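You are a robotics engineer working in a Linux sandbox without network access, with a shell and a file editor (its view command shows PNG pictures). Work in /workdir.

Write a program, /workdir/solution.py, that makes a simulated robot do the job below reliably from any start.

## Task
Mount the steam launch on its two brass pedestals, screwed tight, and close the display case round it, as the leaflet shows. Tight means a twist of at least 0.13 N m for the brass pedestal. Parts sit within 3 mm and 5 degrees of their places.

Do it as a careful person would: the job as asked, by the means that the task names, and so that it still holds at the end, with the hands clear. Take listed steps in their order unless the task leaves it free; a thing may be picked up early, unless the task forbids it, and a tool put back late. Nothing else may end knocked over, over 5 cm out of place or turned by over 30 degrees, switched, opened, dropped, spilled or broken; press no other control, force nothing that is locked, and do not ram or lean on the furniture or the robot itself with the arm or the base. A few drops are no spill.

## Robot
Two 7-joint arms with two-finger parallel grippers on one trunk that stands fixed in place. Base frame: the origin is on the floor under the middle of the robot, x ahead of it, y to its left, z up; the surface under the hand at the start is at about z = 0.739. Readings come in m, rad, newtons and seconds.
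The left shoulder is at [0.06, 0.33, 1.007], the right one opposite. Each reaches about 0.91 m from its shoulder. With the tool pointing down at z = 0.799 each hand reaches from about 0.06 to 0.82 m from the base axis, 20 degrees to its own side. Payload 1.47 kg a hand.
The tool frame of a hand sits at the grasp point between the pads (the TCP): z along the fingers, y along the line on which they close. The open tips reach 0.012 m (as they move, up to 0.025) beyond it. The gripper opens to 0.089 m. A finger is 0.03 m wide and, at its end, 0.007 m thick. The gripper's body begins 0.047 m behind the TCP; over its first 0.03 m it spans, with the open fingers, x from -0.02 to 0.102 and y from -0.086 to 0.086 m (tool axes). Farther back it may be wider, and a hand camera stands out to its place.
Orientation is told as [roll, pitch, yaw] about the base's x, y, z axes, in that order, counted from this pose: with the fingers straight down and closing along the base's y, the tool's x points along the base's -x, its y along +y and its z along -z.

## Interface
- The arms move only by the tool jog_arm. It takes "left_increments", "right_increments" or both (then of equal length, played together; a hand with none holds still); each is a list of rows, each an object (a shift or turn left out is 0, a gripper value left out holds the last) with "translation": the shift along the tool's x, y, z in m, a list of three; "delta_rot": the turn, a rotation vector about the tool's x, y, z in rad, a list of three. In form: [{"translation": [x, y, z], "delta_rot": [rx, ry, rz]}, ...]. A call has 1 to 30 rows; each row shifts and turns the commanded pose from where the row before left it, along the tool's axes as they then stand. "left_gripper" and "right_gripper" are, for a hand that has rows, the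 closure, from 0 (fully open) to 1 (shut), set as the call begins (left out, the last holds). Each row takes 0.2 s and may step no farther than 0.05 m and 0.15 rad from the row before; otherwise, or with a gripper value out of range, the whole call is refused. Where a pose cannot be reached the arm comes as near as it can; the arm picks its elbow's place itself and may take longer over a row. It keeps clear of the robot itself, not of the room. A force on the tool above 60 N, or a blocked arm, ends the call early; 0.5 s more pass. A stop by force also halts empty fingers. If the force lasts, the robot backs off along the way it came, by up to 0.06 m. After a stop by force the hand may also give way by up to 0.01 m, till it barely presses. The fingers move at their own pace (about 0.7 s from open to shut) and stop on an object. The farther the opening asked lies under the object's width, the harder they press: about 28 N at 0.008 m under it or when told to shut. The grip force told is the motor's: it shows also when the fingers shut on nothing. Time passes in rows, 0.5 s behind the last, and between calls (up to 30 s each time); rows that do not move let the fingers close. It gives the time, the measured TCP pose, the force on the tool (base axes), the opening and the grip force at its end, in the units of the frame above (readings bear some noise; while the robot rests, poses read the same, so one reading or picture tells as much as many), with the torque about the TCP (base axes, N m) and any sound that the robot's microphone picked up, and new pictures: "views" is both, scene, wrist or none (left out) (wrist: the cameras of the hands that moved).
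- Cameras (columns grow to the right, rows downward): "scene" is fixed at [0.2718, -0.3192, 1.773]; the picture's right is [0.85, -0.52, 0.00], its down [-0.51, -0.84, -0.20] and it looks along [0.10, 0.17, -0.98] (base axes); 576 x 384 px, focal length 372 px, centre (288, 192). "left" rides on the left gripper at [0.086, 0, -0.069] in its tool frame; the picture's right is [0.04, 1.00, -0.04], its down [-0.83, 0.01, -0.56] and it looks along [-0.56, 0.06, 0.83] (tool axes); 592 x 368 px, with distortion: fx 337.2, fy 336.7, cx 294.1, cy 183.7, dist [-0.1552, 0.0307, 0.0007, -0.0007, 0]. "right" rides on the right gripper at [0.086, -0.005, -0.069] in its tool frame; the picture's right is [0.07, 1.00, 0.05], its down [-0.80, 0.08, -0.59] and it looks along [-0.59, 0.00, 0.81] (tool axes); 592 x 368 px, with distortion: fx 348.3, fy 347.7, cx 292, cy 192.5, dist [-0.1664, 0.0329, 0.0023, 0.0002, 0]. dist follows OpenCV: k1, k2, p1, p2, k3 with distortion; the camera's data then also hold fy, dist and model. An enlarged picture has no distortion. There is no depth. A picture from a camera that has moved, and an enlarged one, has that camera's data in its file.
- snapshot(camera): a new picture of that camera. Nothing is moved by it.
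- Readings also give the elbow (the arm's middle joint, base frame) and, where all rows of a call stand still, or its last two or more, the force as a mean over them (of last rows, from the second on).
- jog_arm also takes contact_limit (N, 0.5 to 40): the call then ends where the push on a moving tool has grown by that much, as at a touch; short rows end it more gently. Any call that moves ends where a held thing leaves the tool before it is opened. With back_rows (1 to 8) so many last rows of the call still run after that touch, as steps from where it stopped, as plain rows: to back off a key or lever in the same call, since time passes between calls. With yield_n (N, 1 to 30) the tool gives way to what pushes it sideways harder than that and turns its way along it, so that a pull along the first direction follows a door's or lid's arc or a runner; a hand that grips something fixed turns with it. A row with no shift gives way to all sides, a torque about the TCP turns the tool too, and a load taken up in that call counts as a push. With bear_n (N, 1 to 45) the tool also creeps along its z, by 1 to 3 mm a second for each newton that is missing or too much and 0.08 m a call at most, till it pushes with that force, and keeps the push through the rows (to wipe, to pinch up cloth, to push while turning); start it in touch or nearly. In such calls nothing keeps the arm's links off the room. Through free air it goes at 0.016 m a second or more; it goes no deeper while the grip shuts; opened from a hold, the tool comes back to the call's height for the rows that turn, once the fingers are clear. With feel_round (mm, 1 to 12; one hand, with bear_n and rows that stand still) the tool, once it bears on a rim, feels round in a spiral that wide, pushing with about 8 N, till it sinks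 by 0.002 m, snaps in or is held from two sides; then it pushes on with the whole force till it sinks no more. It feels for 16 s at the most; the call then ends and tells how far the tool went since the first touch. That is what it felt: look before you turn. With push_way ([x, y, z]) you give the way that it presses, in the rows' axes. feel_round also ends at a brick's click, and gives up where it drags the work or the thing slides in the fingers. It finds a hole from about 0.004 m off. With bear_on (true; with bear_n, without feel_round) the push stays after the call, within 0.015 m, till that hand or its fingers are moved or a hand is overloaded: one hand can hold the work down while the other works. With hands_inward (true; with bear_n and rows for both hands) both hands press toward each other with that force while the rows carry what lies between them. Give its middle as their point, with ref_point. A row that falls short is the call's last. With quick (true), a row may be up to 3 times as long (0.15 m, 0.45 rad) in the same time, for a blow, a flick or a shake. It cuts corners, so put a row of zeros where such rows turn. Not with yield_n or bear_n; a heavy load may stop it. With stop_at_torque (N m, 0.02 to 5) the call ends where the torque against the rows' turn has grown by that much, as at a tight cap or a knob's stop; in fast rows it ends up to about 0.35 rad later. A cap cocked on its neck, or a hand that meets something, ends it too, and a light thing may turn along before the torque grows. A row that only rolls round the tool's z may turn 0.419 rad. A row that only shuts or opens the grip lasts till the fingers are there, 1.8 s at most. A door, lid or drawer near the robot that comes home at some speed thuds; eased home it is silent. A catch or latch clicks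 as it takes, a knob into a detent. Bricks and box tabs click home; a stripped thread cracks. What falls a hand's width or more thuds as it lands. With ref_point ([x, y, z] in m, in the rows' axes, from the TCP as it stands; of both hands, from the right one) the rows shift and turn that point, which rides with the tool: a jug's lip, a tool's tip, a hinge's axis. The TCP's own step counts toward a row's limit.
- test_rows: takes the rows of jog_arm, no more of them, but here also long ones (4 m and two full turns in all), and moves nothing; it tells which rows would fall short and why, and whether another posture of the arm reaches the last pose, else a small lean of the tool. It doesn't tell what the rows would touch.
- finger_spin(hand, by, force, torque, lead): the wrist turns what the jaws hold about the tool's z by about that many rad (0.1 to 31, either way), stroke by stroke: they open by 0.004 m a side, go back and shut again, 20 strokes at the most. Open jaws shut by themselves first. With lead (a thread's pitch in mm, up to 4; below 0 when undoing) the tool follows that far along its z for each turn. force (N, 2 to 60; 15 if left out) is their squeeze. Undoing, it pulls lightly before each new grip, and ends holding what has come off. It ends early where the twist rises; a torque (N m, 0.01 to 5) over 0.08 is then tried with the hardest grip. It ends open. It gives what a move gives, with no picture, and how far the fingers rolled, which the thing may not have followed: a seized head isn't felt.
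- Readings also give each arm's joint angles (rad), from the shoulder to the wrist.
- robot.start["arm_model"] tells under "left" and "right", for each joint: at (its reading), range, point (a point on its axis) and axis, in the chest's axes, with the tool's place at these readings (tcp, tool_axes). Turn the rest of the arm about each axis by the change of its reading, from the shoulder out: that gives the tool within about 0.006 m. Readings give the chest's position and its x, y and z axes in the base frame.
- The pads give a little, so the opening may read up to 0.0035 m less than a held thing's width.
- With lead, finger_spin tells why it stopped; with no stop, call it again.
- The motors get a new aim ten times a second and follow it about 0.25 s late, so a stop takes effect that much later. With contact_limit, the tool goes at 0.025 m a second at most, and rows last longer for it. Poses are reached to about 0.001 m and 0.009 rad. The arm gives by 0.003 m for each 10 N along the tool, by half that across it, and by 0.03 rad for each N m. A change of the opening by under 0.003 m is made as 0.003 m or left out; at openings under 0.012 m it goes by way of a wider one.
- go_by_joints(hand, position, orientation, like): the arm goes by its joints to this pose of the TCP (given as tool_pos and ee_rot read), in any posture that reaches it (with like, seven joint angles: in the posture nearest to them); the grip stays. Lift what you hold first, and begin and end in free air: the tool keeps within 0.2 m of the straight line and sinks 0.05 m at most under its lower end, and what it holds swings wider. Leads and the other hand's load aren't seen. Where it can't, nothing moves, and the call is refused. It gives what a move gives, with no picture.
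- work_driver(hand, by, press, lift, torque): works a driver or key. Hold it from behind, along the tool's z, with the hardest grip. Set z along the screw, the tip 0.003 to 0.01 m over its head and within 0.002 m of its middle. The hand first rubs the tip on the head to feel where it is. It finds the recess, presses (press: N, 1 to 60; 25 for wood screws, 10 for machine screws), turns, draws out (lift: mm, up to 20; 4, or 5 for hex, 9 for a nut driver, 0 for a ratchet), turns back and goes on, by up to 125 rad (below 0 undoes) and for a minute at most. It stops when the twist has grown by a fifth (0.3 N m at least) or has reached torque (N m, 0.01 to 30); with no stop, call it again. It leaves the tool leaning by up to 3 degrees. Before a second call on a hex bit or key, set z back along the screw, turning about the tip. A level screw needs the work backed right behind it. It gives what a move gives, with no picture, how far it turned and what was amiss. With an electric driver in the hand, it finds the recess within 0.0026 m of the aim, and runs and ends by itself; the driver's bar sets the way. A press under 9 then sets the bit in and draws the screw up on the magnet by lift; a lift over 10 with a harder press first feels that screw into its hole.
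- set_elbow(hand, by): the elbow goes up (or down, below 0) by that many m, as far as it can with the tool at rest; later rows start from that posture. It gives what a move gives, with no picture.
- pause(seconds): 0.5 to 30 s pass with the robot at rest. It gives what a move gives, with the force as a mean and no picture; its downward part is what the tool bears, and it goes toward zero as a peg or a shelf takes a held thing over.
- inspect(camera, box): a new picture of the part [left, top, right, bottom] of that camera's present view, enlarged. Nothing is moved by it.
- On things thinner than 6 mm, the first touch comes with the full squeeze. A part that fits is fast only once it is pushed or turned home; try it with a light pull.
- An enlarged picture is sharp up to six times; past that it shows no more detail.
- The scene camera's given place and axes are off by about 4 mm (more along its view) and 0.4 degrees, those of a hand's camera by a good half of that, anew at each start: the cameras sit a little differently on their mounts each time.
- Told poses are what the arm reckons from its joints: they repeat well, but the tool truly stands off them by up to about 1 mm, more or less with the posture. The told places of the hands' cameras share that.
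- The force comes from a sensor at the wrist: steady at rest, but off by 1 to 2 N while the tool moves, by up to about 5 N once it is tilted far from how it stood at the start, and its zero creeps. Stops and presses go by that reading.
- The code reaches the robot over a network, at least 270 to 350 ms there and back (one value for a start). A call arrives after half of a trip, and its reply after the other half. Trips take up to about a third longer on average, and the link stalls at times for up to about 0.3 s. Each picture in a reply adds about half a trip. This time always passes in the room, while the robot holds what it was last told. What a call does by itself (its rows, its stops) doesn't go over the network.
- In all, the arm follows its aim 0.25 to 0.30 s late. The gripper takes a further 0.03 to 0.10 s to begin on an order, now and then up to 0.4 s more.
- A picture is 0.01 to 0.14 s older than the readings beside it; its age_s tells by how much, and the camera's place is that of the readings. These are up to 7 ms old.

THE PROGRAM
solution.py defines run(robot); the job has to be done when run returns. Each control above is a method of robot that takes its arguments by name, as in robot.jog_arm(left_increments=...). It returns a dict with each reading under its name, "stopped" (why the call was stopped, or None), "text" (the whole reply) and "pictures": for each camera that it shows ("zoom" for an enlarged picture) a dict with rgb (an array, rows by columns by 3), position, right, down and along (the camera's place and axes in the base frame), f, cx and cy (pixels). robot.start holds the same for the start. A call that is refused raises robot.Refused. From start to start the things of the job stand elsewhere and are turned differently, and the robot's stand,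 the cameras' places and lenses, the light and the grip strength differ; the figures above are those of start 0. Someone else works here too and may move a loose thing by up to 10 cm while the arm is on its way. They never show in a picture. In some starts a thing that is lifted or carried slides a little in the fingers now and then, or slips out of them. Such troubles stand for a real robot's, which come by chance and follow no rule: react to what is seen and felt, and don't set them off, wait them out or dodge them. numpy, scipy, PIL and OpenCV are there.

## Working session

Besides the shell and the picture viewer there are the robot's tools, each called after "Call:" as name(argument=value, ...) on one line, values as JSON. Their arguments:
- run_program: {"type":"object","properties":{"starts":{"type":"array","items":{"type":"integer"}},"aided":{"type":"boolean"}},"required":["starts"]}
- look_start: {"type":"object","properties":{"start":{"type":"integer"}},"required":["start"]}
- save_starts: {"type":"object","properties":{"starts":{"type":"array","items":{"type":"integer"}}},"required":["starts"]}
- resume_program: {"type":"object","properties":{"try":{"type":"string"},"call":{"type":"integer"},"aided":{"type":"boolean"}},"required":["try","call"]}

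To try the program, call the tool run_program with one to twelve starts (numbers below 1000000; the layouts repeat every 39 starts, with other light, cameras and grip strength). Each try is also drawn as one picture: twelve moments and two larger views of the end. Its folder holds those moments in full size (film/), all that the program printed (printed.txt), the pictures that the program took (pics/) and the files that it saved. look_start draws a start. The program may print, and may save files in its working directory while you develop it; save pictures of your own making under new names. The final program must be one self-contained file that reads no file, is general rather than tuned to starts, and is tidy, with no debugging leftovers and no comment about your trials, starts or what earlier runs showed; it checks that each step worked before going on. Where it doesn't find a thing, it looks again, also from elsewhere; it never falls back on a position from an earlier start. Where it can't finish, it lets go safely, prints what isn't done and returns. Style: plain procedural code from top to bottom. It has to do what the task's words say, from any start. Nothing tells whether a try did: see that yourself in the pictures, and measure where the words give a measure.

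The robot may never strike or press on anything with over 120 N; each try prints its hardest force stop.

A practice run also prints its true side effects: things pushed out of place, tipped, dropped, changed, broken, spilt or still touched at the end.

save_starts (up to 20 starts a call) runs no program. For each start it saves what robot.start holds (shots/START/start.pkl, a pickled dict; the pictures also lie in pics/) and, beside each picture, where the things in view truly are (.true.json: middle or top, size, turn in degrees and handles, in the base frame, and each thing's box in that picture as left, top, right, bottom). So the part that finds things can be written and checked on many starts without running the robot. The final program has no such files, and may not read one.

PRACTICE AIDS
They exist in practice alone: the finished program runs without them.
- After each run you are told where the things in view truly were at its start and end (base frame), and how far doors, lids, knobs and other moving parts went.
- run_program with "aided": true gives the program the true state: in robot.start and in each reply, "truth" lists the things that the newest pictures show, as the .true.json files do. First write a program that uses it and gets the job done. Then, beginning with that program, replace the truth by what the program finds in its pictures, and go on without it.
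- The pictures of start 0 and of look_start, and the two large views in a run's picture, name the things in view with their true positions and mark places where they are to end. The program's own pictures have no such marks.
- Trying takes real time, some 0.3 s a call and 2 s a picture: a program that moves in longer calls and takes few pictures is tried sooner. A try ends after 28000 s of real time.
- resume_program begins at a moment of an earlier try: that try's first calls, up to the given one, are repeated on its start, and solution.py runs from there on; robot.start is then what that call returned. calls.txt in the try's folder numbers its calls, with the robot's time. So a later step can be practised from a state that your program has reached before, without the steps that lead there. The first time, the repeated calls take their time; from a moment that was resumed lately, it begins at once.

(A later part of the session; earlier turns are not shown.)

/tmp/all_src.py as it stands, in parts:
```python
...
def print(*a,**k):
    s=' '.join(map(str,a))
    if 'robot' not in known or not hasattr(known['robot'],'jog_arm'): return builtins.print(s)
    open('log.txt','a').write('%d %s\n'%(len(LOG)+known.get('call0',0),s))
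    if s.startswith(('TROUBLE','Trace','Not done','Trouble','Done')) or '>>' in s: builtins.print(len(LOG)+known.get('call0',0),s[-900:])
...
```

```bash
cd /workdir/dev; cat src/84_case.py | grep -v "# DEV"; cat src/70_find.py | grep -v "# DEV" | head -230
```

```text
# ---------------------------------------------------------------- the launch, the panes and the lid

def push_home(hand, name, goal, rise):
    if lower(hand, height_over(name, goal) + 0.012, 10):
        look_in_hand(hand)
        if height_over(name, goal) < -0.006:
            known["lost"].add("base")
            raise Trouble(f"the {name} finds nothing to rest on")
    let_go(hand, 0.013, rise)
    confirm(hand, name, goal)


def mount_launch(name):
    hand = holder(name)
    if not hand:
        hand = fetch(name, plan_launch, lay_out_launch)
        lift_off(hand, 0.04)
    bring(hand, raised(tool_for(hand, launch_goal()), 0.11))
    check_base(hand)
    look_in_hand(hand)
    glide(hand, raised(tool_for(hand, launch_goal()), 0.035))
    feel_in(hand, launch_goal(), sized(KEEL), [(0, 0, 0), (2, 0, 0), (-2, 0, 0), (0, 2, 0), (0, -2, 0)])
    push_home(hand, name, launch_goal(), 0.1)


def slide_pane_in(name, sides, costs=0):
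    depth = sized(POST_TOP - FLOOR)
    hand = holder(name)
    if not hand:
        hand = fetch(name, lambda pane: plan_pane(pane, sides, costs), rack_pane)
        in_grooves = known["at"][name][2, 2] > 0.99 and height_over(name, known["at"]["base"]) > 0.016
        lift_off(hand, max(0.03, in_grooves * (0.01 - height_over(name, in_base(0, 0, POST_TOP)))))
    way = handiest(hand, slot_frames(name, sides), depth + 0.015, costs)
    above = raised(tool_for(hand, slot_frames(name, sides)[way]), depth + 0.015)
    inward = shift(-0.03 * sides[way // 2] * known["at"]["base"][:3, int("long" in name)])
    bring(hand, inward @ above)
    check_base(hand)
    come_to_watch(hand)
    watch_pane(hand)
    goal = slot_frames(name, sides)[way]
    above = raised(tool_for(hand, goal), depth + 0.015)
    if above[2, 3] > known["aim"][hand][2, 3]:
        glide(hand, within_reach(hand, inward @ above)[0])
    glide(hand, above)
    skew = 1.6 / PANE_LENGTH[kind_of(name)]
    offsets = [(0, 0, 0), (0, 0.8, 0), (0, -0.8, 0), (0.9, 0, 0), (-0.9, 0, 0), (0, 0, skew), (0, 0, -skew)]
    feel_in(hand, goal, depth, offsets, watch_pane)
    park(other(hand))
    for newtons in (4, 8):
        if height_over(name, goal) > 1.2 * MM:
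            lower(hand, height_over(name, goal) + 0.008, newtons, 0.005)
    if height_over(name, goal) > 0.025:
        lift(hand, depth + 0.015 - height_over(name, goal), 0.008)
        raise Trouble(f"the {name} sticks")
    let_go(hand, 0.012, 0.05)
    confirm(hand, name, goal)


def mount_pane(name):
    """Put a pane in the side that suits it and its twin; a side that is hard to reach is served from the other."""
    def toil(pane, side):
        return -(plan_pane(pane, [side]) or (0, 0, -20))[2]

    twin, sides = twin_of(name), free_sides(name)
    if slots_of(name) and not holder(name):
        confirm(nearer_hand(middle_of(name)), name, slot_frames(name, slots_of(name))[0])
    elif len(sides) == 2:
        slide_pane_in(name, sides, np.repeat([min(toil(twin, -side), 2) for side in sides], 2))
    else:
        if not holder(name) and toil(name, sides[0]) > 2 + toil(twin, sides[0]) + toil(name, -sides[0]):
            slide_pane_in(twin, sides)
        slide_pane_in(name, free_sides(name))


def mount_lid(name):
    hand = holder(name)
    if not hand:
        hand = fetch(name, plan_lid, lambda lid: relay(lid, knob_grips(), *open_places(lid, [np.eye(4)])))
        lift_off(hand, 0.04)
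    look_in_hand(hand)
    way = handiest(hand, lid_goals(), 0.035)
    bring(hand, raised(tool_for(hand, lid_goals()[way]), 0.035))
    check_base(hand)
    goal = lid_goals()[way]
    feel_in(hand, goal, sized(LID_REBATE), [(0, 0, 0), (0, 1.2, 0), (0, -1.2, 0), (1.2, 0, 0), (-1.2, 0, 0)])
    push_home(hand, name, goal, 0.05)


# ---------------------------------------------------------------- finding the parts

def hunt_on_board(name, views, reach=1.0, yaws=(-3.5, 3.5), rolls=None, heights=None, pitch=0.0):
    """The frame in which a part most likely rests on or beside the board, within reach of where it was."""
    board = known["at"]["board"]
    x, y, _ = carry(inverse(board), middle_of(name if name in known["at"] else "board"))
    roll = {"launch": 2.2, "pedestal": 1.85}.get(kind_of(name), 0)
    low, high = zip(np.clip((x - reach, x + reach), -0.25, 0.3), np.clip((y - reach, y + reach), -0.55, 0.45),
                    heights or ((-0.014, 0.026) if roll else (-0.002, 0.006)), yaws, (-pitch, pitch),
                    rolls or (-roll, roll))
    frame = hunt(name, views, board, low, high, 5000 if reach < 0.05 else 36000 if roll or pitch else 10000)
    if name == "base":
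        frame[2, 3] = board[2, 3]
        frame = frame @ turn(np.pi * Z * (frame[:3, 0] @ known["at"].get(name, frame)[:3, 0] < 0))
    return frame


def look_round(hand, name, points, distance, slants, margin=None):
    """Pictures of the points from different sides; enlarged ones, if a margin is given."""
    ways, views = [], []
    for slant in slants:
        hand, way = go_to_see(hand, name, points, distance, slant, unlike=ways)
        ways.append(way)
        views.append(close_up(hand, points, margin) if margin else snapshot(hand))
    return views


def nearer_hand(point):
    return "left" if point[1] > 0 else "right"


def find_board():
    """Look down from in front of both shoulders and find the board. Gives the pictures."""
    height = TABLE_HEIGHT + BOARD_THICKNESS * MM
    views = []
    bounds = (0.35, -0.25, TABLE_HEIGHT, -0.4, 0, 0), (0.65, 0.3, TABLE_HEIGHT, 0.4, 0, 0)
    known["at"]["board"] = shift((0.45, 0.1, height))
    for hand, side in zip(HANDS, (1, -1)):
        raise_elbow(hand, 0.02)
        travel(hand, viewing_pose(hand, np.array([0.54, side * 0.26, height]), np.pi, 0.15, 0.46), FULL_OPENING)
        views.append(snapshot(hand))
    board = hunt("board", views, np.eye(4), *bounds, 4000)
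    known["at"]["board"], support = fit("board", board, views, 0.012, SLIDING, 0.03)
    if support < 0.4:
        raise Trouble("the board is not to be found")
    return views


def overview(swerve=0.0):
    """A picture of each half of the board, from above."""
    board, views = known["at"]["board"], []
    for hand, side in zip(HANDS, (1, -1)):
        way = heading(-board[:3, 0]) + side * swerve
        point = spot(board, (-70 + 60 * abs(swerve), side * (130 + 60 * abs(swerve)), 0))
        views.append(snapshot(go_to_see(hand, "board", point, 0.42, 0.2, ways=[way])[0]))
    return views


def place_roughly(names, views):
    for name in names:
        frames = [hunt_on_board(name, views)]
        if name in known["taken"] and name not in PEDESTALS:
            frames += [hunt_on_board(name, views, 0.15, rolls=rolls, heights=heights, pitch=0.6) for rolls, heights in
                       (((-3, 0.2), (-0.014, 0.05)), ((-0.2, 3), (-0.014, 0.05)), ((-0.5, 0.5), (0.05, 0.145)))]
        frame, support = frames[0], 0
        if name not in PEDESTALS:
            freedom = LOOSE if name == "launch" or name in known["taken"] else SLIDING
            frame, support = max((fit(name, one, views, 0.005, freedom) for one in frames), key=lambda found: found[1])
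        known["at"][name] = frame if support > 0.6 else frames[0]


def touch_floor(hand):
    """The height at which the base stands, as the finger tips find it on its floor; None if they can't get there."""
    floor = spot(known["at"]["base"], (0, 0, FLOOR))
    tools = [tips_at(floor + 0.008 * Z, -Z, level(yaw), 0) for yaw in np.arange(0, 6.2, 0.3)]
    merit = merit_of(hand, tools, 0.03, rise=0.13) - 0.05 * effort(hand, tools)
    if merit.max() < -50:
        return None
    travel(hand, raised(tools[merit.argmax()], 0.13), 0)
    if not glance(hand, "base", (1e-6,) * 6):
        raise Trouble("the base has moved")
    glide(hand, raised(tools[merit.argmax()], 0.012))
    lower(hand, 0.035, 2.5)
    height = carry(tool_pose(hand), tip_length(0) * Z)[2] - sized(FLOOR)
    lift(hand, 0.13, 0.03)
    return height


def study_base(hand):
    """Look closely at the base and touch it. Gives its frame, the pictures and its height by touch."""
    before = known["at"]["base"]
    views = look_round(hand, "base", carry(before, outline_points("base")), 0.36, (0.4,), 0.005)
    for end in (1, -1):
        tops = spot(before, [(end * POST_X, side * POST_Y, POST_TOP) for side in (-1, 1)])
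        views += look_round(hand, "base", tops, 0.17, (0.7, 0.3), 0.015)
    base, support = fit("base", before, views, 0.005, LEVEL, 0.02, [hand])
    if support < 0.7:
        raise Trouble("the base has moved")
    known["at"]["base"] = base
    return base, views, touch_floor(hand)


def calibrate(near_hand):
    """Measure the base with both hands, and with it the parts' size and the hands' cameras."""
    studies = {hand: study_base(hand) for hand in (other(near_hand), near_hand)}
    for hand, (base, views, height) in studies.items():
        base[2, 3] = known["at"]["board"][2, 3] = height or studies[near_hand][2] or base[2, 3]
        known["at"]["base"] = fit("base", base, views, 0.002, SLIDING, 0.02, [hand])[0]


def find_plate(hand):
    """Turn the base's frame so that the name plate lies on its -y side."""
    base = known["at"]["base"]
    if base[0, 1] < 0:
        base = base @ turn(np.pi * Z)
    plate, wood = (spot(base, [(i * x, -61, z) for x in xs for i in (-1, 1) for z in (13, 15, 17)])
                   for xs in (range(2, 36, 3), range(60, 110, 4)))
    hand, _ = go_to_see(hand, "name plate", plate - 0.003 * base[:3, 1], 0.22, 0.8, ways=[heading(base[:3, 1])])
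    view = close_up(hand, wood)
    redness = tints(view)[..., 0]
    contrast = np.median(sample(redness, project(view, wood))) - np.median(sample(redness, project(view, plate)))
    known["at"]["base"] = base if contrast > 0.12 else base @ turn(np.pi * Z)


def find_panes():
    """Measure the panes that have not been out of the rack, and by them where its slots are."""
    board, views = known["at"]["board"], []
    for way, slant in ((0.6, 0.4), (1.57, 0.5), (2.6, 0.4)):
        hand, _ = go_to_see("left", "rack", spot(board, (20, 250, 70)), 0.3, slant, ways=[way + heading(board[:3, 0])])
        views.append(snapshot(hand))
    offsets = []
    for name in [name for name in RACK if name not in known["taken"]]:
        known["at"][name] = hunt_pane(name, views, rack_slot(name)[:3, 3], seeds_about(name, rack_slot(name)))[0]
        offsets.append(carry(inverse(rack_slot(name)), middle_of(name))[1])
    known["at"]["board"] = board @ shift(np.clip(np.median(offsets or 0), -0.004, 0.004) * Y)


def fit_board(views, near):
    """The best of the fits from all round a frame: the rack's edges repeat, so a single one may go astray."""
    starts = [near @ shift(0.012 * np.array([x, y, 0])) for x in range(-1, 2) for y in range(-4, 5)]
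    return max((fit("board", frame, views, 0.006, SLIDING) for frame in starts), key=lambda found: found[1])


def check_board():
    """See whether the board has been pushed, with all that stands on it."""
    before, views = known["at"]["board"], overview()
    bounds = [(0.1 * end, 0.1 * end, -sized(BOARD_THICKNESS), 0.2 * end, 0, 0) for end in (-1, 1)]
    old = fit("board", before, views, 0.006, SLIDING)
    new = fit_board(views, hunt("board", views, before, *bounds, 4000))
    board, support = new if new[1] > old[1] + 0.05 else old
    if support > 0.5 and np.dot(apart(before, board), (1, 0.2)) > 0.009:
        push = board @ inverse(before)
        known["pushed"] = push @ known["pushed"]
        for frames in (known["at"], known["taken"]):
            frames.update({name: push @ frame for name, frame in frames.items()})
        known["at"].update({name: rack_slot(name) for name in RACK if name not in known["taken"]})
        place_roughly(["base"], views)
        find("base")
        find_panes()


def search_pane(name, near):
    """Look all round a point for a pane. Gives its likely frames: in the case, fallen in any way, flat on the felt."""
    views = look_round(nearer_hand(near), name, near, 0.38, (0.2, 0.55, 0.55, 0.55))
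    base, support = fit("base", known["at"]["base"], views, 0.003, SLIDING)
    if support > 0.6:
        known["at"]["base"] = base
    maps = edge_maps(name, views)
    for frame in slot_frames(name, free_sides(name))[::2]:
        if edge_scores(pane_outlines(name, frame), views, maps, 20)[2] > 0.5:
            return [frame]
    home = known["taken"].get(name, rack_slot(name))
    around = [hunt_pane(name, views, point, seeds_on_lines(name, views, maps, point))
              for point in (near + 0.11 * level(way) for way in np.arange(5) * 0.4 * np.pi)]
    found = [hunt_pane(name, views, near, seeds_about(name, home), seeds_on_lines(name, views, maps, near)),
             hunt_pane(name, views, near, seeds_on_felt(name)), max(around, key=lambda one: sum(one[1:]))]
    return [one[0] for one in sorted(found, key=lambda one: -sum(one[1:]))]


def place_to_search(likely):
    """The point over the board that is nearest to the likely ones, yet away from those searched round before."""
    points = spot(known["at"]["board"], [(x, y, 30) for x in range(-120, 141, 20) for y in range(-300, 361, 20)])
    costs = cdist(points, likely).mean(1)
    for earlier in known["searched"]:
        costs += 0.1 * np.exp(-np.sum((points - earlier) ** 2, 1) / 0.11 ** 2)
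    known["searched"].append(points[costs.argmin()])
    return known["searched"][-1]


def survey():
    """Find all parts, and correct the hands' cameras."""
    known["lost"].clear()
    views = find_board() + overview()
    known["at"]["board"] = fit("board", known["at"]["board"], views, 0.008, LEVEL, 0.03)[0]
    place_roughly(("base", "lid", "launch"), views)
    known["at"]["base"] = fit("base", known["at"]["base"], views, 0.006, LEVEL, 0.02)[0]
    known["at"].update({name: rack_slot(name) for name in RACK})
    hand = nearer_hand(middle_of("base"))
    calibrate(hand)
    known["at"]["board"], support = fit_board(views, known["at"]["board"])
    if support < 0.7:
        raise Trouble("the board does not lie where it seemed to")
    known["at"].update({name: rack_slot(name) for name in RACK})
    place_roughly(("lid", "launch", *PEDESTALS), views)
    find_plate(hand)
    find_panes()


def guesses(name, views):
    """Frames from which to start fitting a part: as it was, or going by its colours near there."""
    yield known["at"][name]
    if name in PEDESTALS:
        standing = [(0, (0, 0.05), (0, 0.002)), (0, (0, 0.05)), (0, (3.09, 3.14))]
        for yaw, *bounds in [*standing, *product(np.arange(4) * np.pi / 2, [(1.3, 1.85)])]:
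            frame = hunt_on_board(name, views, 0.025, (yaw, yaw + np.pi / 2), *bounds)
            yield from (frame @ turn(spin * Z) for spin in np.arange(3) * FLAT / 3)
    else:
        yield from (hunt_on_board(name, views, 0.025, (yaw, yaw + 3.5)) for yaw in (0, 2, 4))


def agreement(name, frame, views):
    """The share of a part's edges that the views show, each view being allowed a small error of its own."""
    return np.mean([fit(name, frame, [view], MM, (MM,) * 3 + (0.01,) * 3)[1] for view in views])


def unsunk(name, frame):
    """A part that seems to lie a little within the felt or the table lies on it."""
    ground = [(SHAPES["board"][:1], known["at"]["board"]), (SURROUNDINGS[:1], table_frame())]
    sunk = -distance_to(carry(frame, corners_of(name)), ground).min()
    return raised(frame, np.clip(sunk - 0.7 * MM, 0, 1.5 * MM))
```

```bash
cd /workdir/dev; cat src/70_find.py | grep -v "# DEV" | tail -n +231; grep -n "#" ../solution.py | grep -v "# -----"; awk 'length>120' ../solution.py | wc -l; grep -n "print(\|open(\|import " ../solution.py
```

```text
def measure(hand, name):
    """Look at a loose part from two sides. True if it is near where it was thought to be."""
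    distance = {"pedestal": 0.17, "launch": 0.24}.get(kind_of(name), 0.3)
    views = look_round(hand, name, carry(known["at"][name], outline_points(name)), distance, (0.3, 0.6), 0.02)
    if name in RACK:
        frame, support, clearness = hunt_pane(name, views, middle_of(name), seeds_about(name, known["at"][name]))
        fits = [(bedded(name, frame), support + max(0, clearness - 0.5))]
    elif name in PEDESTALS:
        fits = [fit(name, frame, views, 0.0015, LOOSE) for frame in guesses(name, views)]
        fits = [(frame, max(support, 0.25 * support + 0.75 * agreement(name, frame, views))) for frame, support in fits]
    else:
        fits = [fit(name, frame, views, 0.004, SLIDING if name == "base" else LOOSE) for frame in guesses(name, views)]
    frame, support = max(fits, key=lambda found: found[1])
    if seen := support > (0.7 if name in RACK else 0.64):
        known["at"][name] = unsunk(name, frame) if name in PEDESTALS else frame
        rear = carry(inverse(table_frame()) @ frame, corners_of(name))[:, 0].max()
        known["leaflet"] = np.clip(rear + 0.006 - sized(LEAFLET), known["leaflet"], 0.1)
    return seen


def sightings(name):
    """Frames in which a part may be: where it was, unless it is lost, then what searches from ever other sides find."""
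    before, near = known["at"][name], np.r_[middle_of(name)[:2], known["at"]["board"][2, 3] + 0.03]
    way_back = (known["taken"].get(name, before)[:3, 3] - near) * (1, 1, 0)
    if name not in known["lost"]:
        known["lost"].add(name)
        yield before
    for _ in range(3):
        known["at"][name] = before
        if name in RACK:
            yield from search_pane(name, place_to_search(near + np.outer((0, 0.35, 0.9), way_back)))
        else:
            place_roughly([name], overview(CHANCE.uniform(-0.3, 0.3)) + overview(CHANCE.uniform(0.8, 1.5)))
            yield known["at"][name]
    known["at"][name] = before


def find(name, hand=None):
    """Measure a loose part; if it is no longer where it was, search for it."""
    for frame in sightings(name):
        known["at"][name] = frame
        if (name in RACK and slots_of(name)) or measure(hand or nearer_hand(middle_of(name)), name):
            known["lost"].remove(name)
            known["searched"].clear()
            return
        hand = None
    raise Trouble(f"the {name} is not to be found")


def glance(hand, name, *freedoms, least=0.5):
    """From where the hand is, check and correct a part's frame. False if the part isn't there.

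    A later freedom counts only if it accounts for clearly more edges than the one before.
    """
    view = close_up(hand, carry(known["at"][name], outline_points(name)))
    fits = [fit(name, known["at"][name], [view], 0.002, freedom) for freedom in freedoms]
    frame, support = fits[np.argmax([found[1] - 0.15 * i for i, found in enumerate(fits)])]
    if support > least:
        known["at"][name] = frame
    return support > least


21:# The robot's mast, head and plate as rounded boxes: the corner with the largest x, y and z, the size and the radius.
25:# All that the program has learnt so far: readings, aims, camera corrections and the things found.
376:# The kit's parts in mm at nominal size; known["size"] scales them all alike.
377:# Base: x along its length, name plate toward -y. Launch: x toward the bow. z is up and 0 at the bottom.
659:# Mean and spread of each paint's redness, yellowness and brightness, counted from the board's felt.
0
2:from contextlib import suppress
3:from itertools import permutations, product
5:import cv2
6:import numpy as np
7:from scipy import ndimage
8:from scipy.spatial import ConvexHull
9:from scipy.spatial.distance import cdist
10:from scipy.spatial.transform import Rotation
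2503:        print(f"Trouble: {trouble}")
2552:    print("Not done, still to be mounted: " + ", ".join(missing) if missing else "Done: the launch is in its case.")
```

```bash
cd /workdir/dev; ls ../runs/058_start160/film ../runs/058_start160/pics | head -40; python3 - <<'E'
import cv2,glob,numpy as np
for r in sorted(glob.glob('/workdir/runs/058_start*'))[:2]:
    for f in sorted(glob.glob(r+'/film/*'))[-3:]: print(f,cv2.imread(f).shape)
E
cat ../runs/058_start160/pics/$(ls ../runs/058_start160/pics | grep json | head -1) | head -40; ls /tmp/*leaf* 2>/dev/null
```

```text
../runs/058_start160/film:
00_0s.png
01_40s.png
02_74s.png
03_111s.png
04_186s.png
05_239s.png
06_340s.png
07_424s.png
08_592s.png
09_824s.png
10_919s.png
11_1042s.png

../runs/058_start160/pics:
000_left.json
000_left.png
000_right.json
000_right.png
000_scene.json
000_scene.png
004_left.json
004_left.png
010_right.json
010_right.png
014_left.json
014_left.png
027_right.json
027_right.png
030_zoom.json
030_zoom.png
032_zoom.json
032_zoom.png
035_zoom.json
035_zoom.png
037_zoom.json
037_zoom.png
040_zoom.json
040_zoom.png
042_zoom.json
/workdir/runs/058_start160/film/09_824s.png (400, 640, 3)
/workdir/runs/058_start160/film/10_919s.png (400, 640, 3)
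/workdir/runs/058_start160/film/11_1042s.png (400, 640, 3)
/workdir/runs/058_start162/film/09_801s.png (400, 640, 3)
/workdir/runs/058_start162/film/10_942s.png (400, 640, 3)
/workdir/runs/058_start162/film/11_1092s.png (400, 640, 3)
{"position": [0.2082, 0.6458, 1.1493], "right": [-0.0371, 0.9943, -0.1001], "down": [0.8152, 0.0881, 0.5725], "along": [0.578, -0.0604, -0.8138], "f": 307.7, "cx": 301.0, "cy": 177.0, "fy": 307.7, "dist": [-0.1963, 0.0628, 0.0009, -0.0015, 0], "model": "radial", "age_s": 0.04}
```

```bash
cd /workdir/dev; python3 - <<'E'
import cv2,glob,numpy as np
ims=[]
for r in sorted(glob.glob('/workdir/runs/058_start*')):
    f=sorted(glob.glob(r+'/film/*'))[-1]
    im=cv2.imread(f)[20:180,180:440]
    ims.append(cv2.resize(im,None,fx=2,fy=2,interpolation=cv2.INTER_CUBIC))
cv2.imwrite('/tmp/leaf.png',np.concatenate([np.concatenate(ims[i:i+3],1) for i in range(0,12,3)],0))
E
```

```text
(no output)
```

View /tmp/leaf.png

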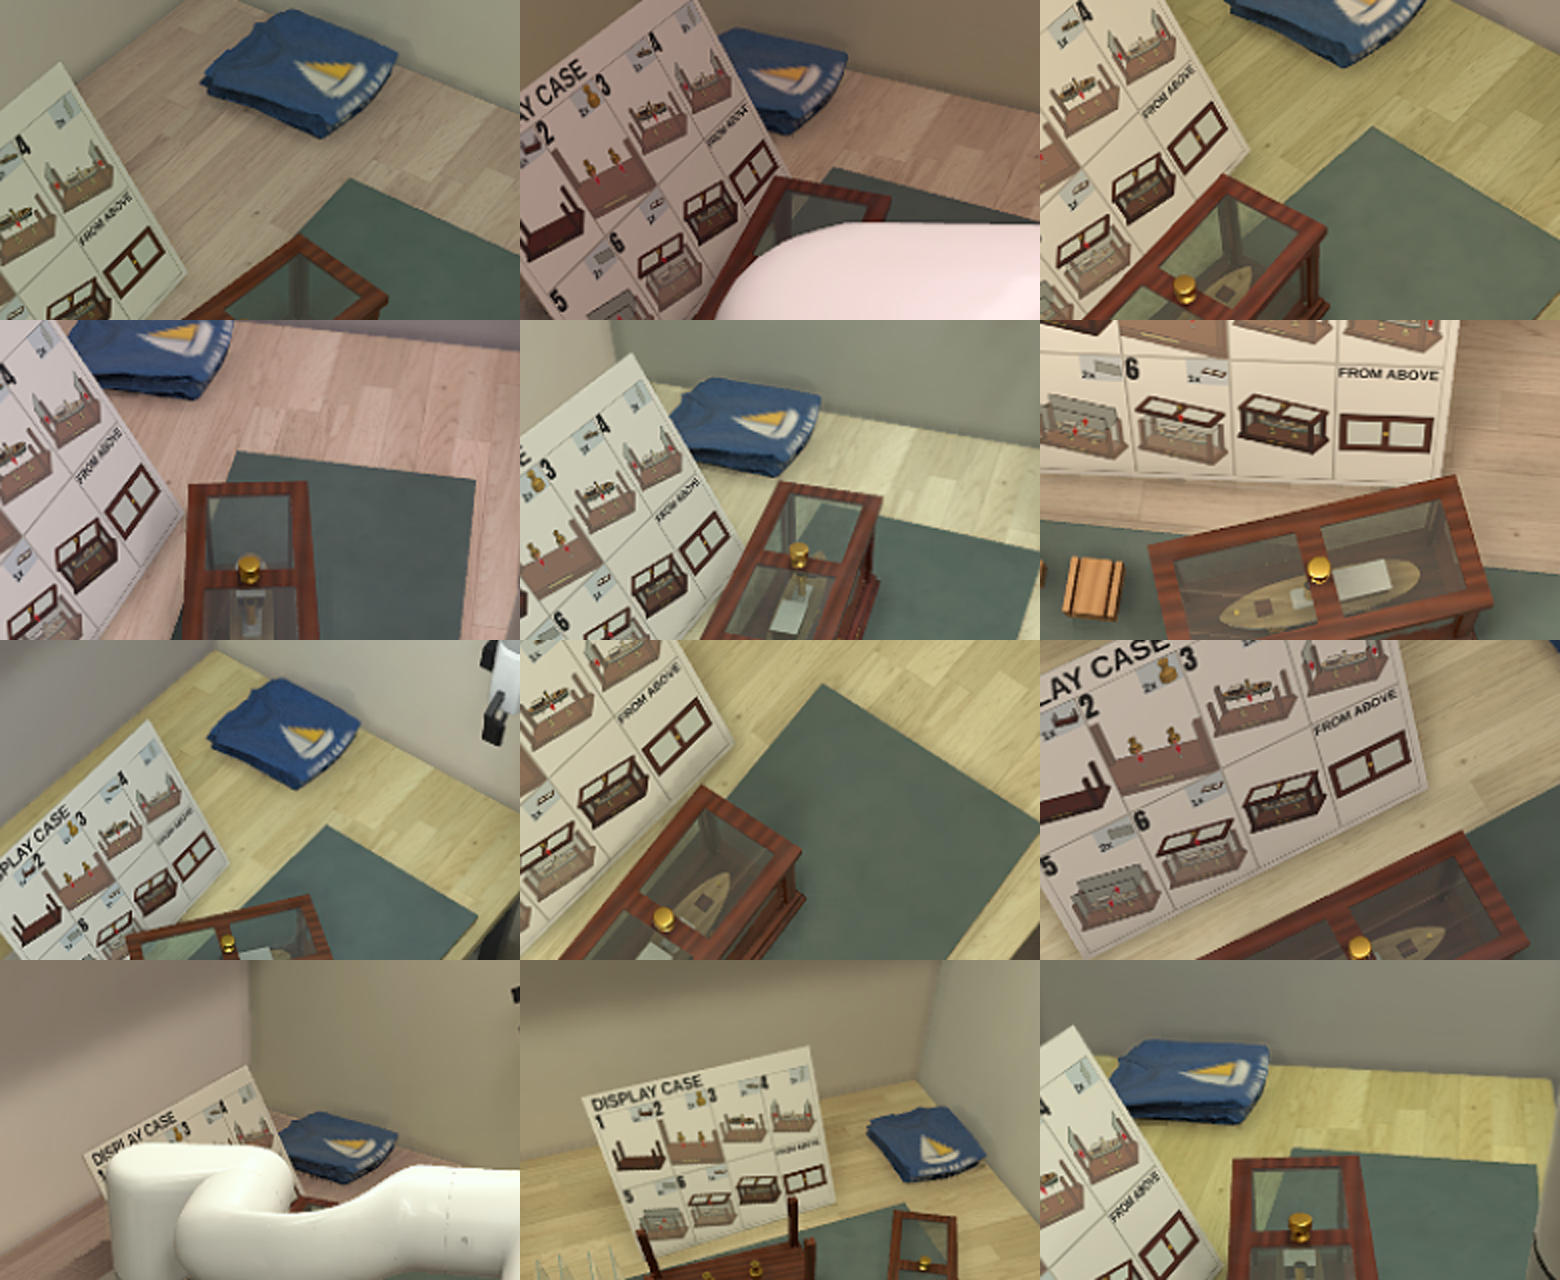

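Call:
run_program(starts=[174,175,176,177,178,179,180,181,182,183,184,185], aided=false)

```text
start 174: the program ran to its end; ended at 1767 s after 707 calls; force stops 0; side effects: none; picture: runs/065_start174/film.png
truly, at the start (base frame, m): display case base middle [0.566, -0.107, 0.824], turned 72.0 degrees; model steam launch middle [0.399, 0.119, 0.795], turned -143.0 degrees; display case lid middle [0.422, -0.398, 0.771], turned -80.0 degrees; long pane middle [0.587, 0.26, 0.817], turned -13.0 degrees; short pane middle [0.635, 0.163, 0.817], turned -13.0 degrees; long pane middle [0.579, 0.225, 0.817], turned -13.0 degrees; short pane middle [0.627, 0.13, 0.817], turned -13.0 degrees; brass pedestal middle [0.341, -0.103, 0.768], turned -68.0 degrees; brass pedestal middle [0.437, -0.177, 0.768], turned 42.0 degrees; display case project board middle [0.494, -0.055, 0.76], turned -103.0 degrees
truly, at the end (base frame, m): display case base middle [0.567, -0.107, 0.824], turned 72.0 degrees; model steam launch middle [0.567, -0.107, 0.834], turned 72.0 degrees; display case lid middle [0.567, -0.106, 0.902], turned -108.0 degrees; long pane middle [0.615, -0.123, 0.834], turned -108.0 degrees; short pane middle [0.607, 0.018, 0.834], turned -18.0 degrees; long pane middle [0.519, -0.091, 0.834], turned 72.0 degrees; short pane middle [0.527, -0.232, 0.834], turned 162.0 degrees; brass pedestal middle [0.553, -0.149, 0.793], turned 39.0 degrees; brass pedestal middle [0.58, -0.065, 0.793], turned 171.0 degrees
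Trouble: the pedestal 1 slipped out of the fingers
Trouble: the launch slipped out of the fingers
Trouble: the long pane 1 slipped out of the fingers
Done: the launch is in its case.

start 175: the program ran to its end; ended at 1044 s after 442 calls; force stops 0; side effects: none; picture: runs/065_start175/film.png
truly, at the start (base frame, m): display case base middle [0.516, -0.007, 0.825], turned -77.0 degrees; model steam launch middle [0.363, 0.046, 0.803], turned 101.0 degrees; display case lid middle [0.501, -0.266, 0.775], turned -160.0 degrees; long pane middle [0.42, 0.326, 0.814], turned 11.0 degrees; short pane middle [0.498, 0.252, 0.818], turned 11.0 degrees; long pane middle [0.425, 0.285, 0.818], turned 11.0 degrees; short pane middle [0.504, 0.22, 0.818], turned 11.0 degrees; brass pedestal middle [0.275, -0.039, 0.759], turned -152.0 degrees; brass pedestal middle [0.434, -0.155, 0.771], turned 38.0 degrees; display case project board middle [0.457, 0.006, 0.764], turned -79.0 degrees; display case leaflet middle [0.754, 0.101, 0.881], turned -88.0 degrees
truly, at the end (base frame, m): display case base middle [0.517, -0.006, 0.825], turned -77.0 degrees; model steam launch middle [0.517, -0.006, 0.835], turned -77.0 degrees; display case lid middle [0.516, -0.006, 0.9], turned -77.0 degrees; long pane middle [0.565, 0.005, 0.835], turned -77.0 degrees; short pane middle [0.488, 0.117, 0.835], turned 13.0 degrees; long pane middle [0.469, -0.018, 0.835], turned -77.0 degrees; short pane middle [0.546, -0.129, 0.835], turned 13.0 degrees; brass pedestal middle [0.507, 0.035, 0.795], turned -98.0 degrees; brass pedestal middle [0.526, -0.047, 0.795], turned -76.0 degrees; blue club t-shirt middle [0.616, 0.584, 0.787], its own corners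 (two of the hem, then the upper outer ends) [[0.609, 0.664, 0.753], [0.638, 0.592, 0.753], [0.522, 0.553, 0.753], [0.68, 0.655, 0.755]], the middle of its top edge [0.578, 0.485, 0.753], 17% lying open; laundry basket middle [0.605, 0.591, 0.791], turned -171.0 degrees
Done: the launch is in its case.

start 176: the program ran to its end; ended at 1138 s after 473 calls; force stops 0; side effects: none; picture: runs/065_start176/film.png
truly, at the start (base frame, m): display case base middle [0.565, 0.037, 0.808], turned 88.0 degrees; model steam launch middle [0.338, 0.192, 0.781], turned -85.0 degrees; display case lid middle [0.453, -0.324, 0.758], turned 68.0 degrees; long pane middle [0.492, 0.361, 0.801], turned 3.0 degrees; short pane middle [0.562, 0.284, 0.801], turned 3.0 degrees; long pane middle [0.494, 0.327, 0.801], turned 3.0 degrees; short pane middle [0.564, 0.251, 0.801], turned 3.0 degrees; brass pedestal middle [0.409, -0.013, 0.754], turned -18.0 degrees; brass pedestal middle [0.427, -0.148, 0.754], turned -62.0 degrees; display case project board middle [0.489, 0.045, 0.747], turned -87.0 degrees
truly, at the end (base frame, m): display case base middle [0.568, 0.037, 0.808], turned 88.0 degrees; model steam launch middle [0.568, 0.037, 0.818], turned 88.0 degrees; display case lid middle [0.568, 0.037, 0.883], turned 88.0 degrees; long pane middle [0.617, 0.034, 0.818], turned -92.0 degrees; short pane middle [0.573, 0.163, 0.818], turned -2.0 degrees; long pane middle [0.519, 0.038, 0.818], turned -92.0 degrees; short pane middle [0.564, -0.09, 0.818], turned 178.0 degrees; brass pedestal middle [0.567, -0.006, 0.778], turned 124.0 degrees; brass pedestal middle [0.57, 0.079, 0.778], turned -104.0 degrees
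Trouble: the pedestal 2 slipped out of the fingers
Done: the launch is in its case.

start 177: the program ran to its end; ended at 1203 s after 502 calls; force stops 0; side effects: none; picture: runs/065_start177/film.png
truly, at the start (base frame, m): display case base middle [0.586, -0.057, 0.816], turned -103.0 degrees; model steam launch middle [0.429, 0.083, 0.77], turned -128.0 degrees; display case lid middle [0.439, -0.395, 0.764], turned 154.0 degrees; long pane middle [0.609, 0.26, 0.809], turned -12.0 degrees; short pane middle [0.66, 0.166, 0.809], turned -12.0 degrees; long pane middle [0.602, 0.226, 0.809], turned -12.0 degrees; short pane middle [0.653, 0.131, 0.809], turned -12.0 degrees; brass pedestal middle [0.339, -0.032, 0.747], turned 169.0 degrees; brass pedestal middle [0.447, -0.203, 0.76], turned 20.0 degrees; display case project board middle [0.524, -0.056, 0.753], turned -102.0 degrees
truly, at the end (base frame, m): display case base middle [0.584, -0.055, 0.816], turned -104.0 degrees; model steam launch middle [0.584, -0.055, 0.826], turned -104.0 degrees; display case lid middle [0.584, -0.055, 0.894], turned -104.0 degrees; long pane middle [0.535, -0.043, 0.826], turned -104.0 degrees; short pane middle [0.615, 0.072, 0.826], turned -14.0 degrees; long pane middle [0.634, -0.067, 0.826], turned 76.0 degrees; short pane middle [0.553, -0.182, 0.826], turned 166.0 degrees; brass pedestal middle [0.595, -0.013, 0.785], turned 161.0 degrees; brass pedestal middle [0.574, -0.098, 0.785], turned 25.0 degrees
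Done: the launch is in its case.

start 178: the program ran to its end; ended at 977 s after 390 calls; force stops 0; side effects: none; picture: runs/065_start178/film.png
truly, at the start (base frame, m): display case base middle [0.659, -0.076, 0.819], turned 80.0 degrees; model steam launch middle [0.486, 0.03, 0.791], turned 95.0 degrees; display case lid middle [0.562, -0.414, 0.769], turned -34.0 degrees; long pane middle [0.66, 0.214, 0.812], turned -10.0 degrees; short pane middle [0.711, 0.123, 0.812], turned -10.0 degrees; long pane middle [0.654, 0.18, 0.812], turned -10.0 degrees; short pane middle [0.705, 0.09, 0.812], turned -10.0 degrees; brass pedestal middle [0.438, -0.123, 0.765], turned -66.0 degrees; brass pedestal middle [0.472, -0.238, 0.768], turned 161.0 degrees
truly, at the end (base frame, m): display case base middle [0.659, -0.076, 0.819], turned 80.0 degrees; model steam launch middle [0.659, -0.076, 0.829], turned 80.0 degrees; display case lid middle [0.659, -0.076, 0.894], turned 80.0 degrees; long pane middle [0.611, -0.068, 0.829], turned -100.0 degrees; short pane middle [0.681, 0.048, 0.829], turned -10.0 degrees; long pane middle [0.708, -0.085, 0.829], turned 80.0 degrees; short pane middle [0.636, -0.201, 0.829], turned -10.0 degrees; brass pedestal middle [0.667, -0.035, 0.789], turned -26.0 degrees; brass pedestal middle [0.651, -0.118, 0.789], turned 170.0 degrees
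Done: the launch is in its case.

start 179: the program ran to its end; ended at 1739 s after 735 calls; force stops 0; side effects: none; picture: runs/065_start179/film.png
truly, at the start (base frame, m): display case base middle [0.606, -0.022, 0.816], turned -93.0 degrees; model steam launch middle [0.478, 0.143, 0.772], turned -139.0 degrees; display case lid middle [0.517, -0.326, 0.766], turned -92.0 degrees; long pane middle [0.658, 0.302, 0.809], turned -14.0 degrees; short pane middle [0.709, 0.224, 0.805], turned -4.0 degrees; long pane middle [0.65, 0.27, 0.809], turned -14.0 degrees; short pane middle [0.695, 0.178, 0.809], turned -14.0 degrees; brass pedestal middle [0.394, 0.022, 0.752], turned -32.0 degrees; brass pedestal middle [0.448, -0.108, 0.766], turned -103.0 degrees; display case project board middle [0.566, 0.004, 0.755], turned -104.0 degrees
truly, at the end (base frame, m): display case base middle [0.607, -0.023, 0.816], turned -92.0 degrees; model steam launch middle [0.607, -0.023, 0.826], turned -92.0 degrees; display case lid middle [0.606, -0.023, 0.89], turned -92.0 degrees; long pane middle [0.655, -0.025, 0.826], turned -92.0 degrees; short pane middle [0.602, -0.148, 0.826], turned -3.0 degrees; long pane middle [0.559, -0.021, 0.826], turned -92.0 degrees; short pane middle [0.613, 0.102, 0.826], turned -2.0 degrees; brass pedestal middle [0.609, 0.019, 0.786], turned -88.0 degrees; brass pedestal middle [0.605, -0.065, 0.786], turned 78.0 degrees
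Trouble: the short pane 2 slipped out of the fingers
Trouble: the pedestal 2 has moved
Trouble: the pedestal 2 slipped out of the fingers
Trouble: the long pane 1 does not sit in the fingers as it should
Trouble: the lid slipped out of the fingers
Done: the launch is in its case.

start 180: the program ran to its end; ended at 1124 s after 437 calls; force stops 0; side effects: none; picture: runs/065_start180/film.png
truly, at the start (base frame, m): display case base middle [0.582, -0.105, 0.812], turned -105.0 degrees; model steam launch middle [0.455, 0.006, 0.789], turned -117.0 degrees; display case lid middle [0.49, -0.352, 0.761], turned 177.0 degrees; long pane middle [0.61, 0.191, 0.805], turned -11.0 degrees; short pane middle [0.66, 0.099, 0.805], turned -11.0 degrees; long pane middle [0.603, 0.158, 0.805], turned -11.0 degrees; short pane middle [0.653, 0.066, 0.805], turned -11.0 degrees; brass pedestal middle [0.381, -0.17, 0.757], turned 88.0 degrees; brass pedestal middle [0.433, -0.25, 0.757], turned 13.0 degrees; display case project board middle [0.531, -0.116, 0.75], turned -101.0 degrees
truly, at the end (base frame, m): display case base middle [0.583, -0.105, 0.812], turned -105.0 degrees; model steam launch middle [0.583, -0.105, 0.822], turned -105.0 degrees; display case lid middle [0.582, -0.104, 0.887], turned -105.0 degrees; long pane middle [0.535, -0.092, 0.822], turned -105.0 degrees; short pane middle [0.615, 0.018, 0.822], turned -15.0 degrees; long pane middle [0.63, -0.117, 0.822], turned 75.0 degrees; short pane middle [0.551, -0.227, 0.822], turned -15.0 degrees; brass pedestal middle [0.572, -0.146, 0.781], turned 109.0 degrees; brass pedestal middle [0.594, -0.063, 0.781], turned -29.0 degrees
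Done: the launch is in its case.

start 181: the program ran to its end; ended at 1342 s after 592 calls; force stops 0; side effects: none; picture: runs/065_start181/film.png
truly, at the start (base frame, m): display case base middle [0.501, 0.03, 0.822], turned 89.0 degrees; model steam launch middle [0.346, 0.25, 0.793], turned -2.0 degrees; display case lid middle [0.45, -0.313, 0.77], turned -178.0 degrees; long pane middle [0.47, 0.364, 0.814], turned -1.0 degrees; short pane middle [0.529, 0.295, 0.811], turned -6.0 degrees; long pane middle [0.47, 0.329, 0.814], turned -1.0 degrees; short pane middle [0.536, 0.247, 0.814], turned -1.0 degrees; brass pedestal middle [0.307, -0.046, 0.767], turned 44.0 degrees; brass pedestal middle [0.345, -0.09, 0.767], turned -4.0 degrees; display case project board middle [0.447, 0.044, 0.759], turned -91.0 degrees; display case leaflet middle [0.746, 0.154, 0.876], turned -95.0 degrees; blue club t-shirt middle [0.686, 0.568, 0.782], its own corners (two of the hem, then the upper outer ends) [[0.69, 0.648, 0.749], [0.708, 0.573, 0.749], [0.587, 0.551, 0.748], [0.758, 0.629, 0.75]], the middle of its top edge [0.633, 0.475, 0.749], 17% lying open
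truly, at the end (base frame, m): display case base middle [0.502, 0.03, 0.822], turned 89.0 degrees; model steam launch middle [0.502, 0.03, 0.832], turned 89.0 degrees; display case lid middle [0.502, 0.03, 0.898], turned -91.0 degrees; long pane middle [0.552, 0.029, 0.832], turned -91.0 degrees; short pane middle [0.5, -0.098, 0.832], turned -1.0 degrees; long pane middle [0.452, 0.03, 0.832], turned -91.0 degrees; short pane middle [0.504, 0.159, 0.832], turned -1.0 degrees; brass pedestal middle [0.501, -0.013, 0.791], turned 163.0 degrees; brass pedestal middle [0.503, 0.073, 0.791], turned -37.0 degrees
Trouble: the pedestal 1 slipped out of the fingers
Trouble: the launch slipped out of the fingers
Done: the launch is in its case.

start 182: the program ran to its end; ended at 1084 s after 452 calls; force stops 0; side effects: none; picture: runs/065_start182/film.png
truly, at the start (base frame, m): display case base middle [0.49, 0.009, 0.816], turned 95.0 degrees; model steam launch middle [0.288, 0.136, 0.77], turned -144.0 degrees; display case lid middle [0.403, -0.317, 0.764], turned -85.0 degrees; long pane middle [0.429, 0.337, 0.809], turned 3.0 degrees; short pane middle [0.5, 0.259, 0.809], turned 3.0 degrees; long pane middle [0.431, 0.303, 0.809], turned 3.0 degrees; short pane middle [0.502, 0.224, 0.809], turned 3.0 degrees; brass pedestal middle [0.245, -0.017, 0.749], turned -118.0 degrees; brass pedestal middle [0.399, -0.14, 0.761], turned 30.0 degrees; display case project board middle [0.427, 0.016, 0.753], turned -87.0 degrees; display case leaflet middle [0.749, -0.004, 0.87], turned -91.0 degrees
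truly, at the end (base frame, m): display case base middle [0.491, 0.01, 0.816], turned 95.0 degrees; model steam launch middle [0.491, 0.01, 0.826], turned 95.0 degrees; display case lid middle [0.491, 0.009, 0.892], turned -85.0 degrees; long pane middle [0.541, 0.015, 0.826], turned -85.0 degrees; short pane middle [0.503, -0.119, 0.826], turned 5.0 degrees; long pane middle [0.442, 0.005, 0.826], turned -85.0 degrees; short pane middle [0.479, 0.138, 0.826], turned 6.0 degrees; brass pedestal middle [0.495, -0.033, 0.785], turned -98.0 degrees; brass pedestal middle [0.487, 0.053, 0.785], turned -151.0 degrees; blue club t-shirt middle [0.63, 0.564, 0.776], its own corners (two of the hem, then the upper outer ends) [[0.63, 0.644, 0.743], [0.653, 0.57, 0.742], [0.533, 0.541, 0.742], [0.699, 0.629, 0.744]], the middle of its top edge [0.583, 0.468, 0.743], 17% lying open; laundry basket middle [0.62, 0.572, 0.783], turned -176.0 degrees
Done: the launch is in its case.

start 183: the program ran to its end; ended at 1033 s after 427 calls; force stops 0; side effects: none; picture: runs/065_start183/film.png
truly, at the start (base frame, m): display case base middle [0.655, -0.192, 0.828], turned -96.0 degrees; model steam launch middle [0.419, -0.031, 0.782], turned -124.0 degrees; display case lid middle [0.547, -0.5, 0.775], turned 152.0 degrees; long pane middle [0.593, 0.159, 0.82], turned -5.0 degrees; short pane middle [0.655, 0.07, 0.82], turned -5.0 degrees; long pane middle [0.59, 0.124, 0.82], turned -5.0 degrees; short pane middle [0.652, 0.035, 0.82], turned -5.0 degrees; brass pedestal middle [0.535, -0.193, 0.771], turned -65.0 degrees; brass pedestal middle [0.497, -0.305, 0.771], turned -39.0 degrees; display case project board middle [0.545, -0.169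, 0.763], turned -95.0 degrees
truly, at the end (base frame, m): display case base middle [0.656, -0.192, 0.828], turned -95.0 degrees; model steam launch middle [0.656, -0.192, 0.838], turned -95.0 degrees; display case lid middle [0.656, -0.192, 0.906], turned -95.0 degrees; long pane middle [0.707, -0.198, 0.838], turned 85.0 degrees; short pane middle [0.643, -0.324, 0.838], turned -5.0 degrees; long pane middle [0.605, -0.188, 0.838], turned -95.0 degrees; short pane middle [0.669, -0.06, 0.838], turned -5.0 degrees; brass pedestal middle [0.652, -0.237, 0.796], turned 29.0 degrees; brass pedestal middle [0.66, -0.148, 0.796], turned -50.0 degrees
Done: the launch is in its case.

start 184: the program ran to its end; ended at 960 s after 409 calls; force stops 0; side effects: none; picture: runs/065_start184/film.png
truly, at the start (base frame, m): display case base middle [0.571, 0.175, 0.821], turned -84.0 degrees; model steam launch middle [0.342, 0.21, 0.793], turned -68.0 degrees; display case lid middle [0.566, -0.128, 0.77], turned 43.0 degrees; long pane middle [0.449, 0.479, 0.814], turned 12.0 degrees; short pane middle [0.532, 0.414, 0.814], turned 12.0 degrees; long pane middle [0.456, 0.446, 0.814], turned 12.0 degrees; short pane middle [0.539, 0.382, 0.814], turned 12.0 degrees; brass pedestal middle [0.385, 0.03, 0.766], turned 34.0 degrees; brass pedestal middle [0.482, -0.013, 0.766], turned -49.0 degrees; display case project board middle [0.499, 0.163, 0.759], turned -78.0 degrees
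truly, at the end (base frame, m): display case base middle [0.572, 0.175, 0.821], turned -84.0 degrees; model steam launch middle [0.572, 0.175, 0.831], turned -84.0 degrees; display case lid middle [0.572, 0.175, 0.897], turned 96.0 degrees; long pane middle [0.622, 0.181, 0.831], turned -84.0 degrees; short pane middle [0.587, 0.048, 0.831], turned 6.0 degrees; long pane middle [0.523, 0.169, 0.831], turned -84.0 degrees; short pane middle [0.558, 0.303, 0.831], turned 6.0 degrees; brass pedestal middle [0.567, 0.218, 0.791], turned 43.0 degrees; brass pedestal middle [0.577, 0.132, 0.791], turned 91.0 degrees
Done: the launch is in its case.

start 185: the program ran to its end; ended at 1296 s after 506 calls; force stops 0; side effects: none; picture: runs/065_start185/film.png
truly, at the start (base frame, m): display case base middle [0.655, 0.058, 0.815], turned 76.0 degrees; model steam launch middle [0.494, 0.069, 0.793], turned 101.0 degrees; display case lid middle [0.605, -0.307, 0.764], turned -65.0 degrees; long pane middle [0.546, 0.341, 0.808], turned 11.0 degrees; short pane middle [0.609, 0.285, 0.804], turned 27.0 degrees; long pane middle [0.552, 0.308, 0.808], turned 11.0 degrees; short pane middle [0.632, 0.242, 0.808], turned 11.0 degrees; brass pedestal middle [0.442, -0.075, 0.753], turned -149.0 degrees; brass pedestal middle [0.724, -0.139, 0.761], turned -13.0 degrees; display case project board middle [0.588, 0.03, 0.754], turned -79.0 degrees
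truly, at the end (base frame, m): display case base middle [0.654, 0.057, 0.815], turned 76.0 degrees; model steam launch middle [0.654, 0.057, 0.825], turned 76.0 degrees; display case lid middle [0.654, 0.057, 0.889], turned 76.0 degrees; long pane middle [0.607, 0.07, 0.824], turned 76.0 degrees; short pane middle [0.684, 0.179, 0.824], turned -14.0 degrees; long pane middle [0.701, 0.045, 0.824], turned 76.0 degrees; short pane middle [0.624, -0.065, 0.824], turned 166.0 degrees; brass pedestal middle [0.664, 0.098, 0.785], turned 124.0 degrees; brass pedestal middle [0.644, 0.016, 0.785], turned 30.0 degrees
Trouble: the short pane 2 slipped out of the fingers
Trouble: the pedestal 1 slipped out of the fingers
Trouble: the long pane 2 slipped out of the fingers
Done: the launch is in its case.
```

```bash
cd /workdir/dev; cp ../solution.py solution_065.keep; cp -r src /tmp/src_065; python3 - <<'E'
import numpy as np,cv2,glob
D={174:"567 -107 824 72;567 -107 834 72;567 -106 902 -108;615 -123 834 -108;607 18 834 -18;519 -91 834 72;527 -232 834 162;553 -149 793 0;580 -65 793 0",
175:"517 -6 825 -77;517 -6 835 -77;516 -6 900 -77;565 5 835 -77;488 117 835 13;469 -18 835 -77;546 -129 835 13;507 35 795 0;526 -47 795 0",
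176:"568 37 808 88;568 37 818 88;568 37 883 88;617 34 818 -92;573 163 818 -2;519 38 818 -92;564 -90 818 178;567 -6 778 0;570 79 778 0",
177:"584 -55 816 -104;584 -55 826 -104;584 -55 894 -104;535 -43 826 -104;615 72 826 -14;634 -67 826 76;553 -182 826 166;595 -13 785 0;574 -98 785 0",
178:"659 -76 819 80;659 -76 829 80;659 -76 894 80;611 -68 829 -100;681 48 829 -10;708 -85 829 80;636 -201 829 -10;667 -35 789 0;651 -118 789 0",
179:"607 -23 816 -92;607 -23 826 -92;606 -23 890 -92;655 -25 826 -92;602 -148 826 -3;559 -21 826 -92;613 102 826 -2;609 19 786 0;605 -65 786 0",
180:"583 -105 812 -105;583 -105 822 -105;582 -104 887 -105;535 -92 822 -105;615 18 822 -15;630 -117 822 75;551 -227 822 -15;572 -146 781 0;594 -63 781 0",
181:"502 30 822 89;502 30 832 89;502 30 898 -91;552 29 832 -91;500 -98 832 -1;452 30 832 -91;504 159 832 -1;501 -13 791 0;503 73 791 0",
182:"491 10 816 95;491 10 826 95;491 9 892 -85;541 15 826 -85;503 -119 826 5;442 5 826 -85;479 138 826 6;495 -33 785 0;487 53 785 0",
183:"656 -192 828 -95;656 -192 838 -95;656 -192 906 -95;707 -198 838 85;643 -324 838 -5;605 -188 838 -95;669 -60 838 -5;652 -237 796 0;660 -148 796 0",
184:"572 175 821 -84;572 175 831 -84;572 175 897 96;622 181 831 -84;587 48 831 6;523 169 831 -84;558 303 831 6;567 218 791 0;577 132 791 0",
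185:"654 57 815 76;654 57 825 76;654 57 889 76;607 70 824 76;684 179 824 -14;701 45 824 76;624 -65 824 166;664 98 785 0;644 16 785 0"}
mid=132.7/2
N=np.array([[0,0,20.8+30.45-13.5+38.4-mid],[0,0,132.7-6.5+15.65-mid],[0,49.32,20.8+55.45-mid],[127.06,0,20.8+55.45-mid],[0,49.32,20.8+55.45-mid],[127.06,0,20.8+55.45-mid],[42.6,0,20.8+15.2-mid],[42.6,0,20.8+15.2-mid]])
for s,t in D.items():
    a=np.array([r.split() for r in t.split(';')],float);y=np.radians(a[0,3]);R=np.array([[np.cos(y),np.sin(y),0],[-np.sin(y),np.cos(y),0],[0,0,1]])
    L=(a[1:,:3]-a[0,:3])@R.T;k=np.linalg.norm(L[3]-L[5])/254.12
    opp=L[2,1]*L[4,1]<0 and L[3,0]*L[5,0]<0 and L[6,0]*L[7,0]<0
    L[:,:2]=abs(L[:,:2]);d=a[1:7,3]-a[0,3]
    ang=[abs((d[0]+180)%360-180)]+[abs((x-o+90)%180-90) for x,o in zip(d[1:],(0,0,90,0,90))]
    print(s,round(k,3),opp,'max mm',np.linalg.norm(L-k*N,axis=1).max().round(1),'max deg',max(ang))
ims=[cv2.imread(r+'/film.png')[600:,:640] for r in sorted(glob.glob('/workdir/runs/065_start*'))]
ims=[cv2.resize(cv2.imread(sorted(glob.glob(r+'/film/*'))[-1]),(512,320),interpolation=cv2.INTER_AREA) for r in sorted(glob.glob('/workdir/runs/065_start*'))]
cv2.imwrite('/tmp/ends.png',np.concatenate([np.concatenate(ims[i:i+3],1) for i in range(0,12,3)],0))
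E
```

```text
174 1.033 True max mm 1.0 max deg 0.0
175 0.995 True max mm 1.0 max deg 0.0
176 0.996 True max mm 1.3 max deg 0.0
177 1.029 True max mm 0.8 max deg 0.0
178 0.996 True max mm 1.1 max deg 0.0
179 0.985 True max mm 1.7 max deg 1.0
180 0.996 True max mm 1.4 max deg 0.0
181 1.011 True max mm 0.9 max deg 0.0
182 1.016 True max mm 1.2 max deg 1.0
183 1.044 True max mm 1.6 max deg 0.0
184 1.01 True max mm 1.7 max deg 0.0
185 0.989 True max mm 1.5 max deg 0.0
```

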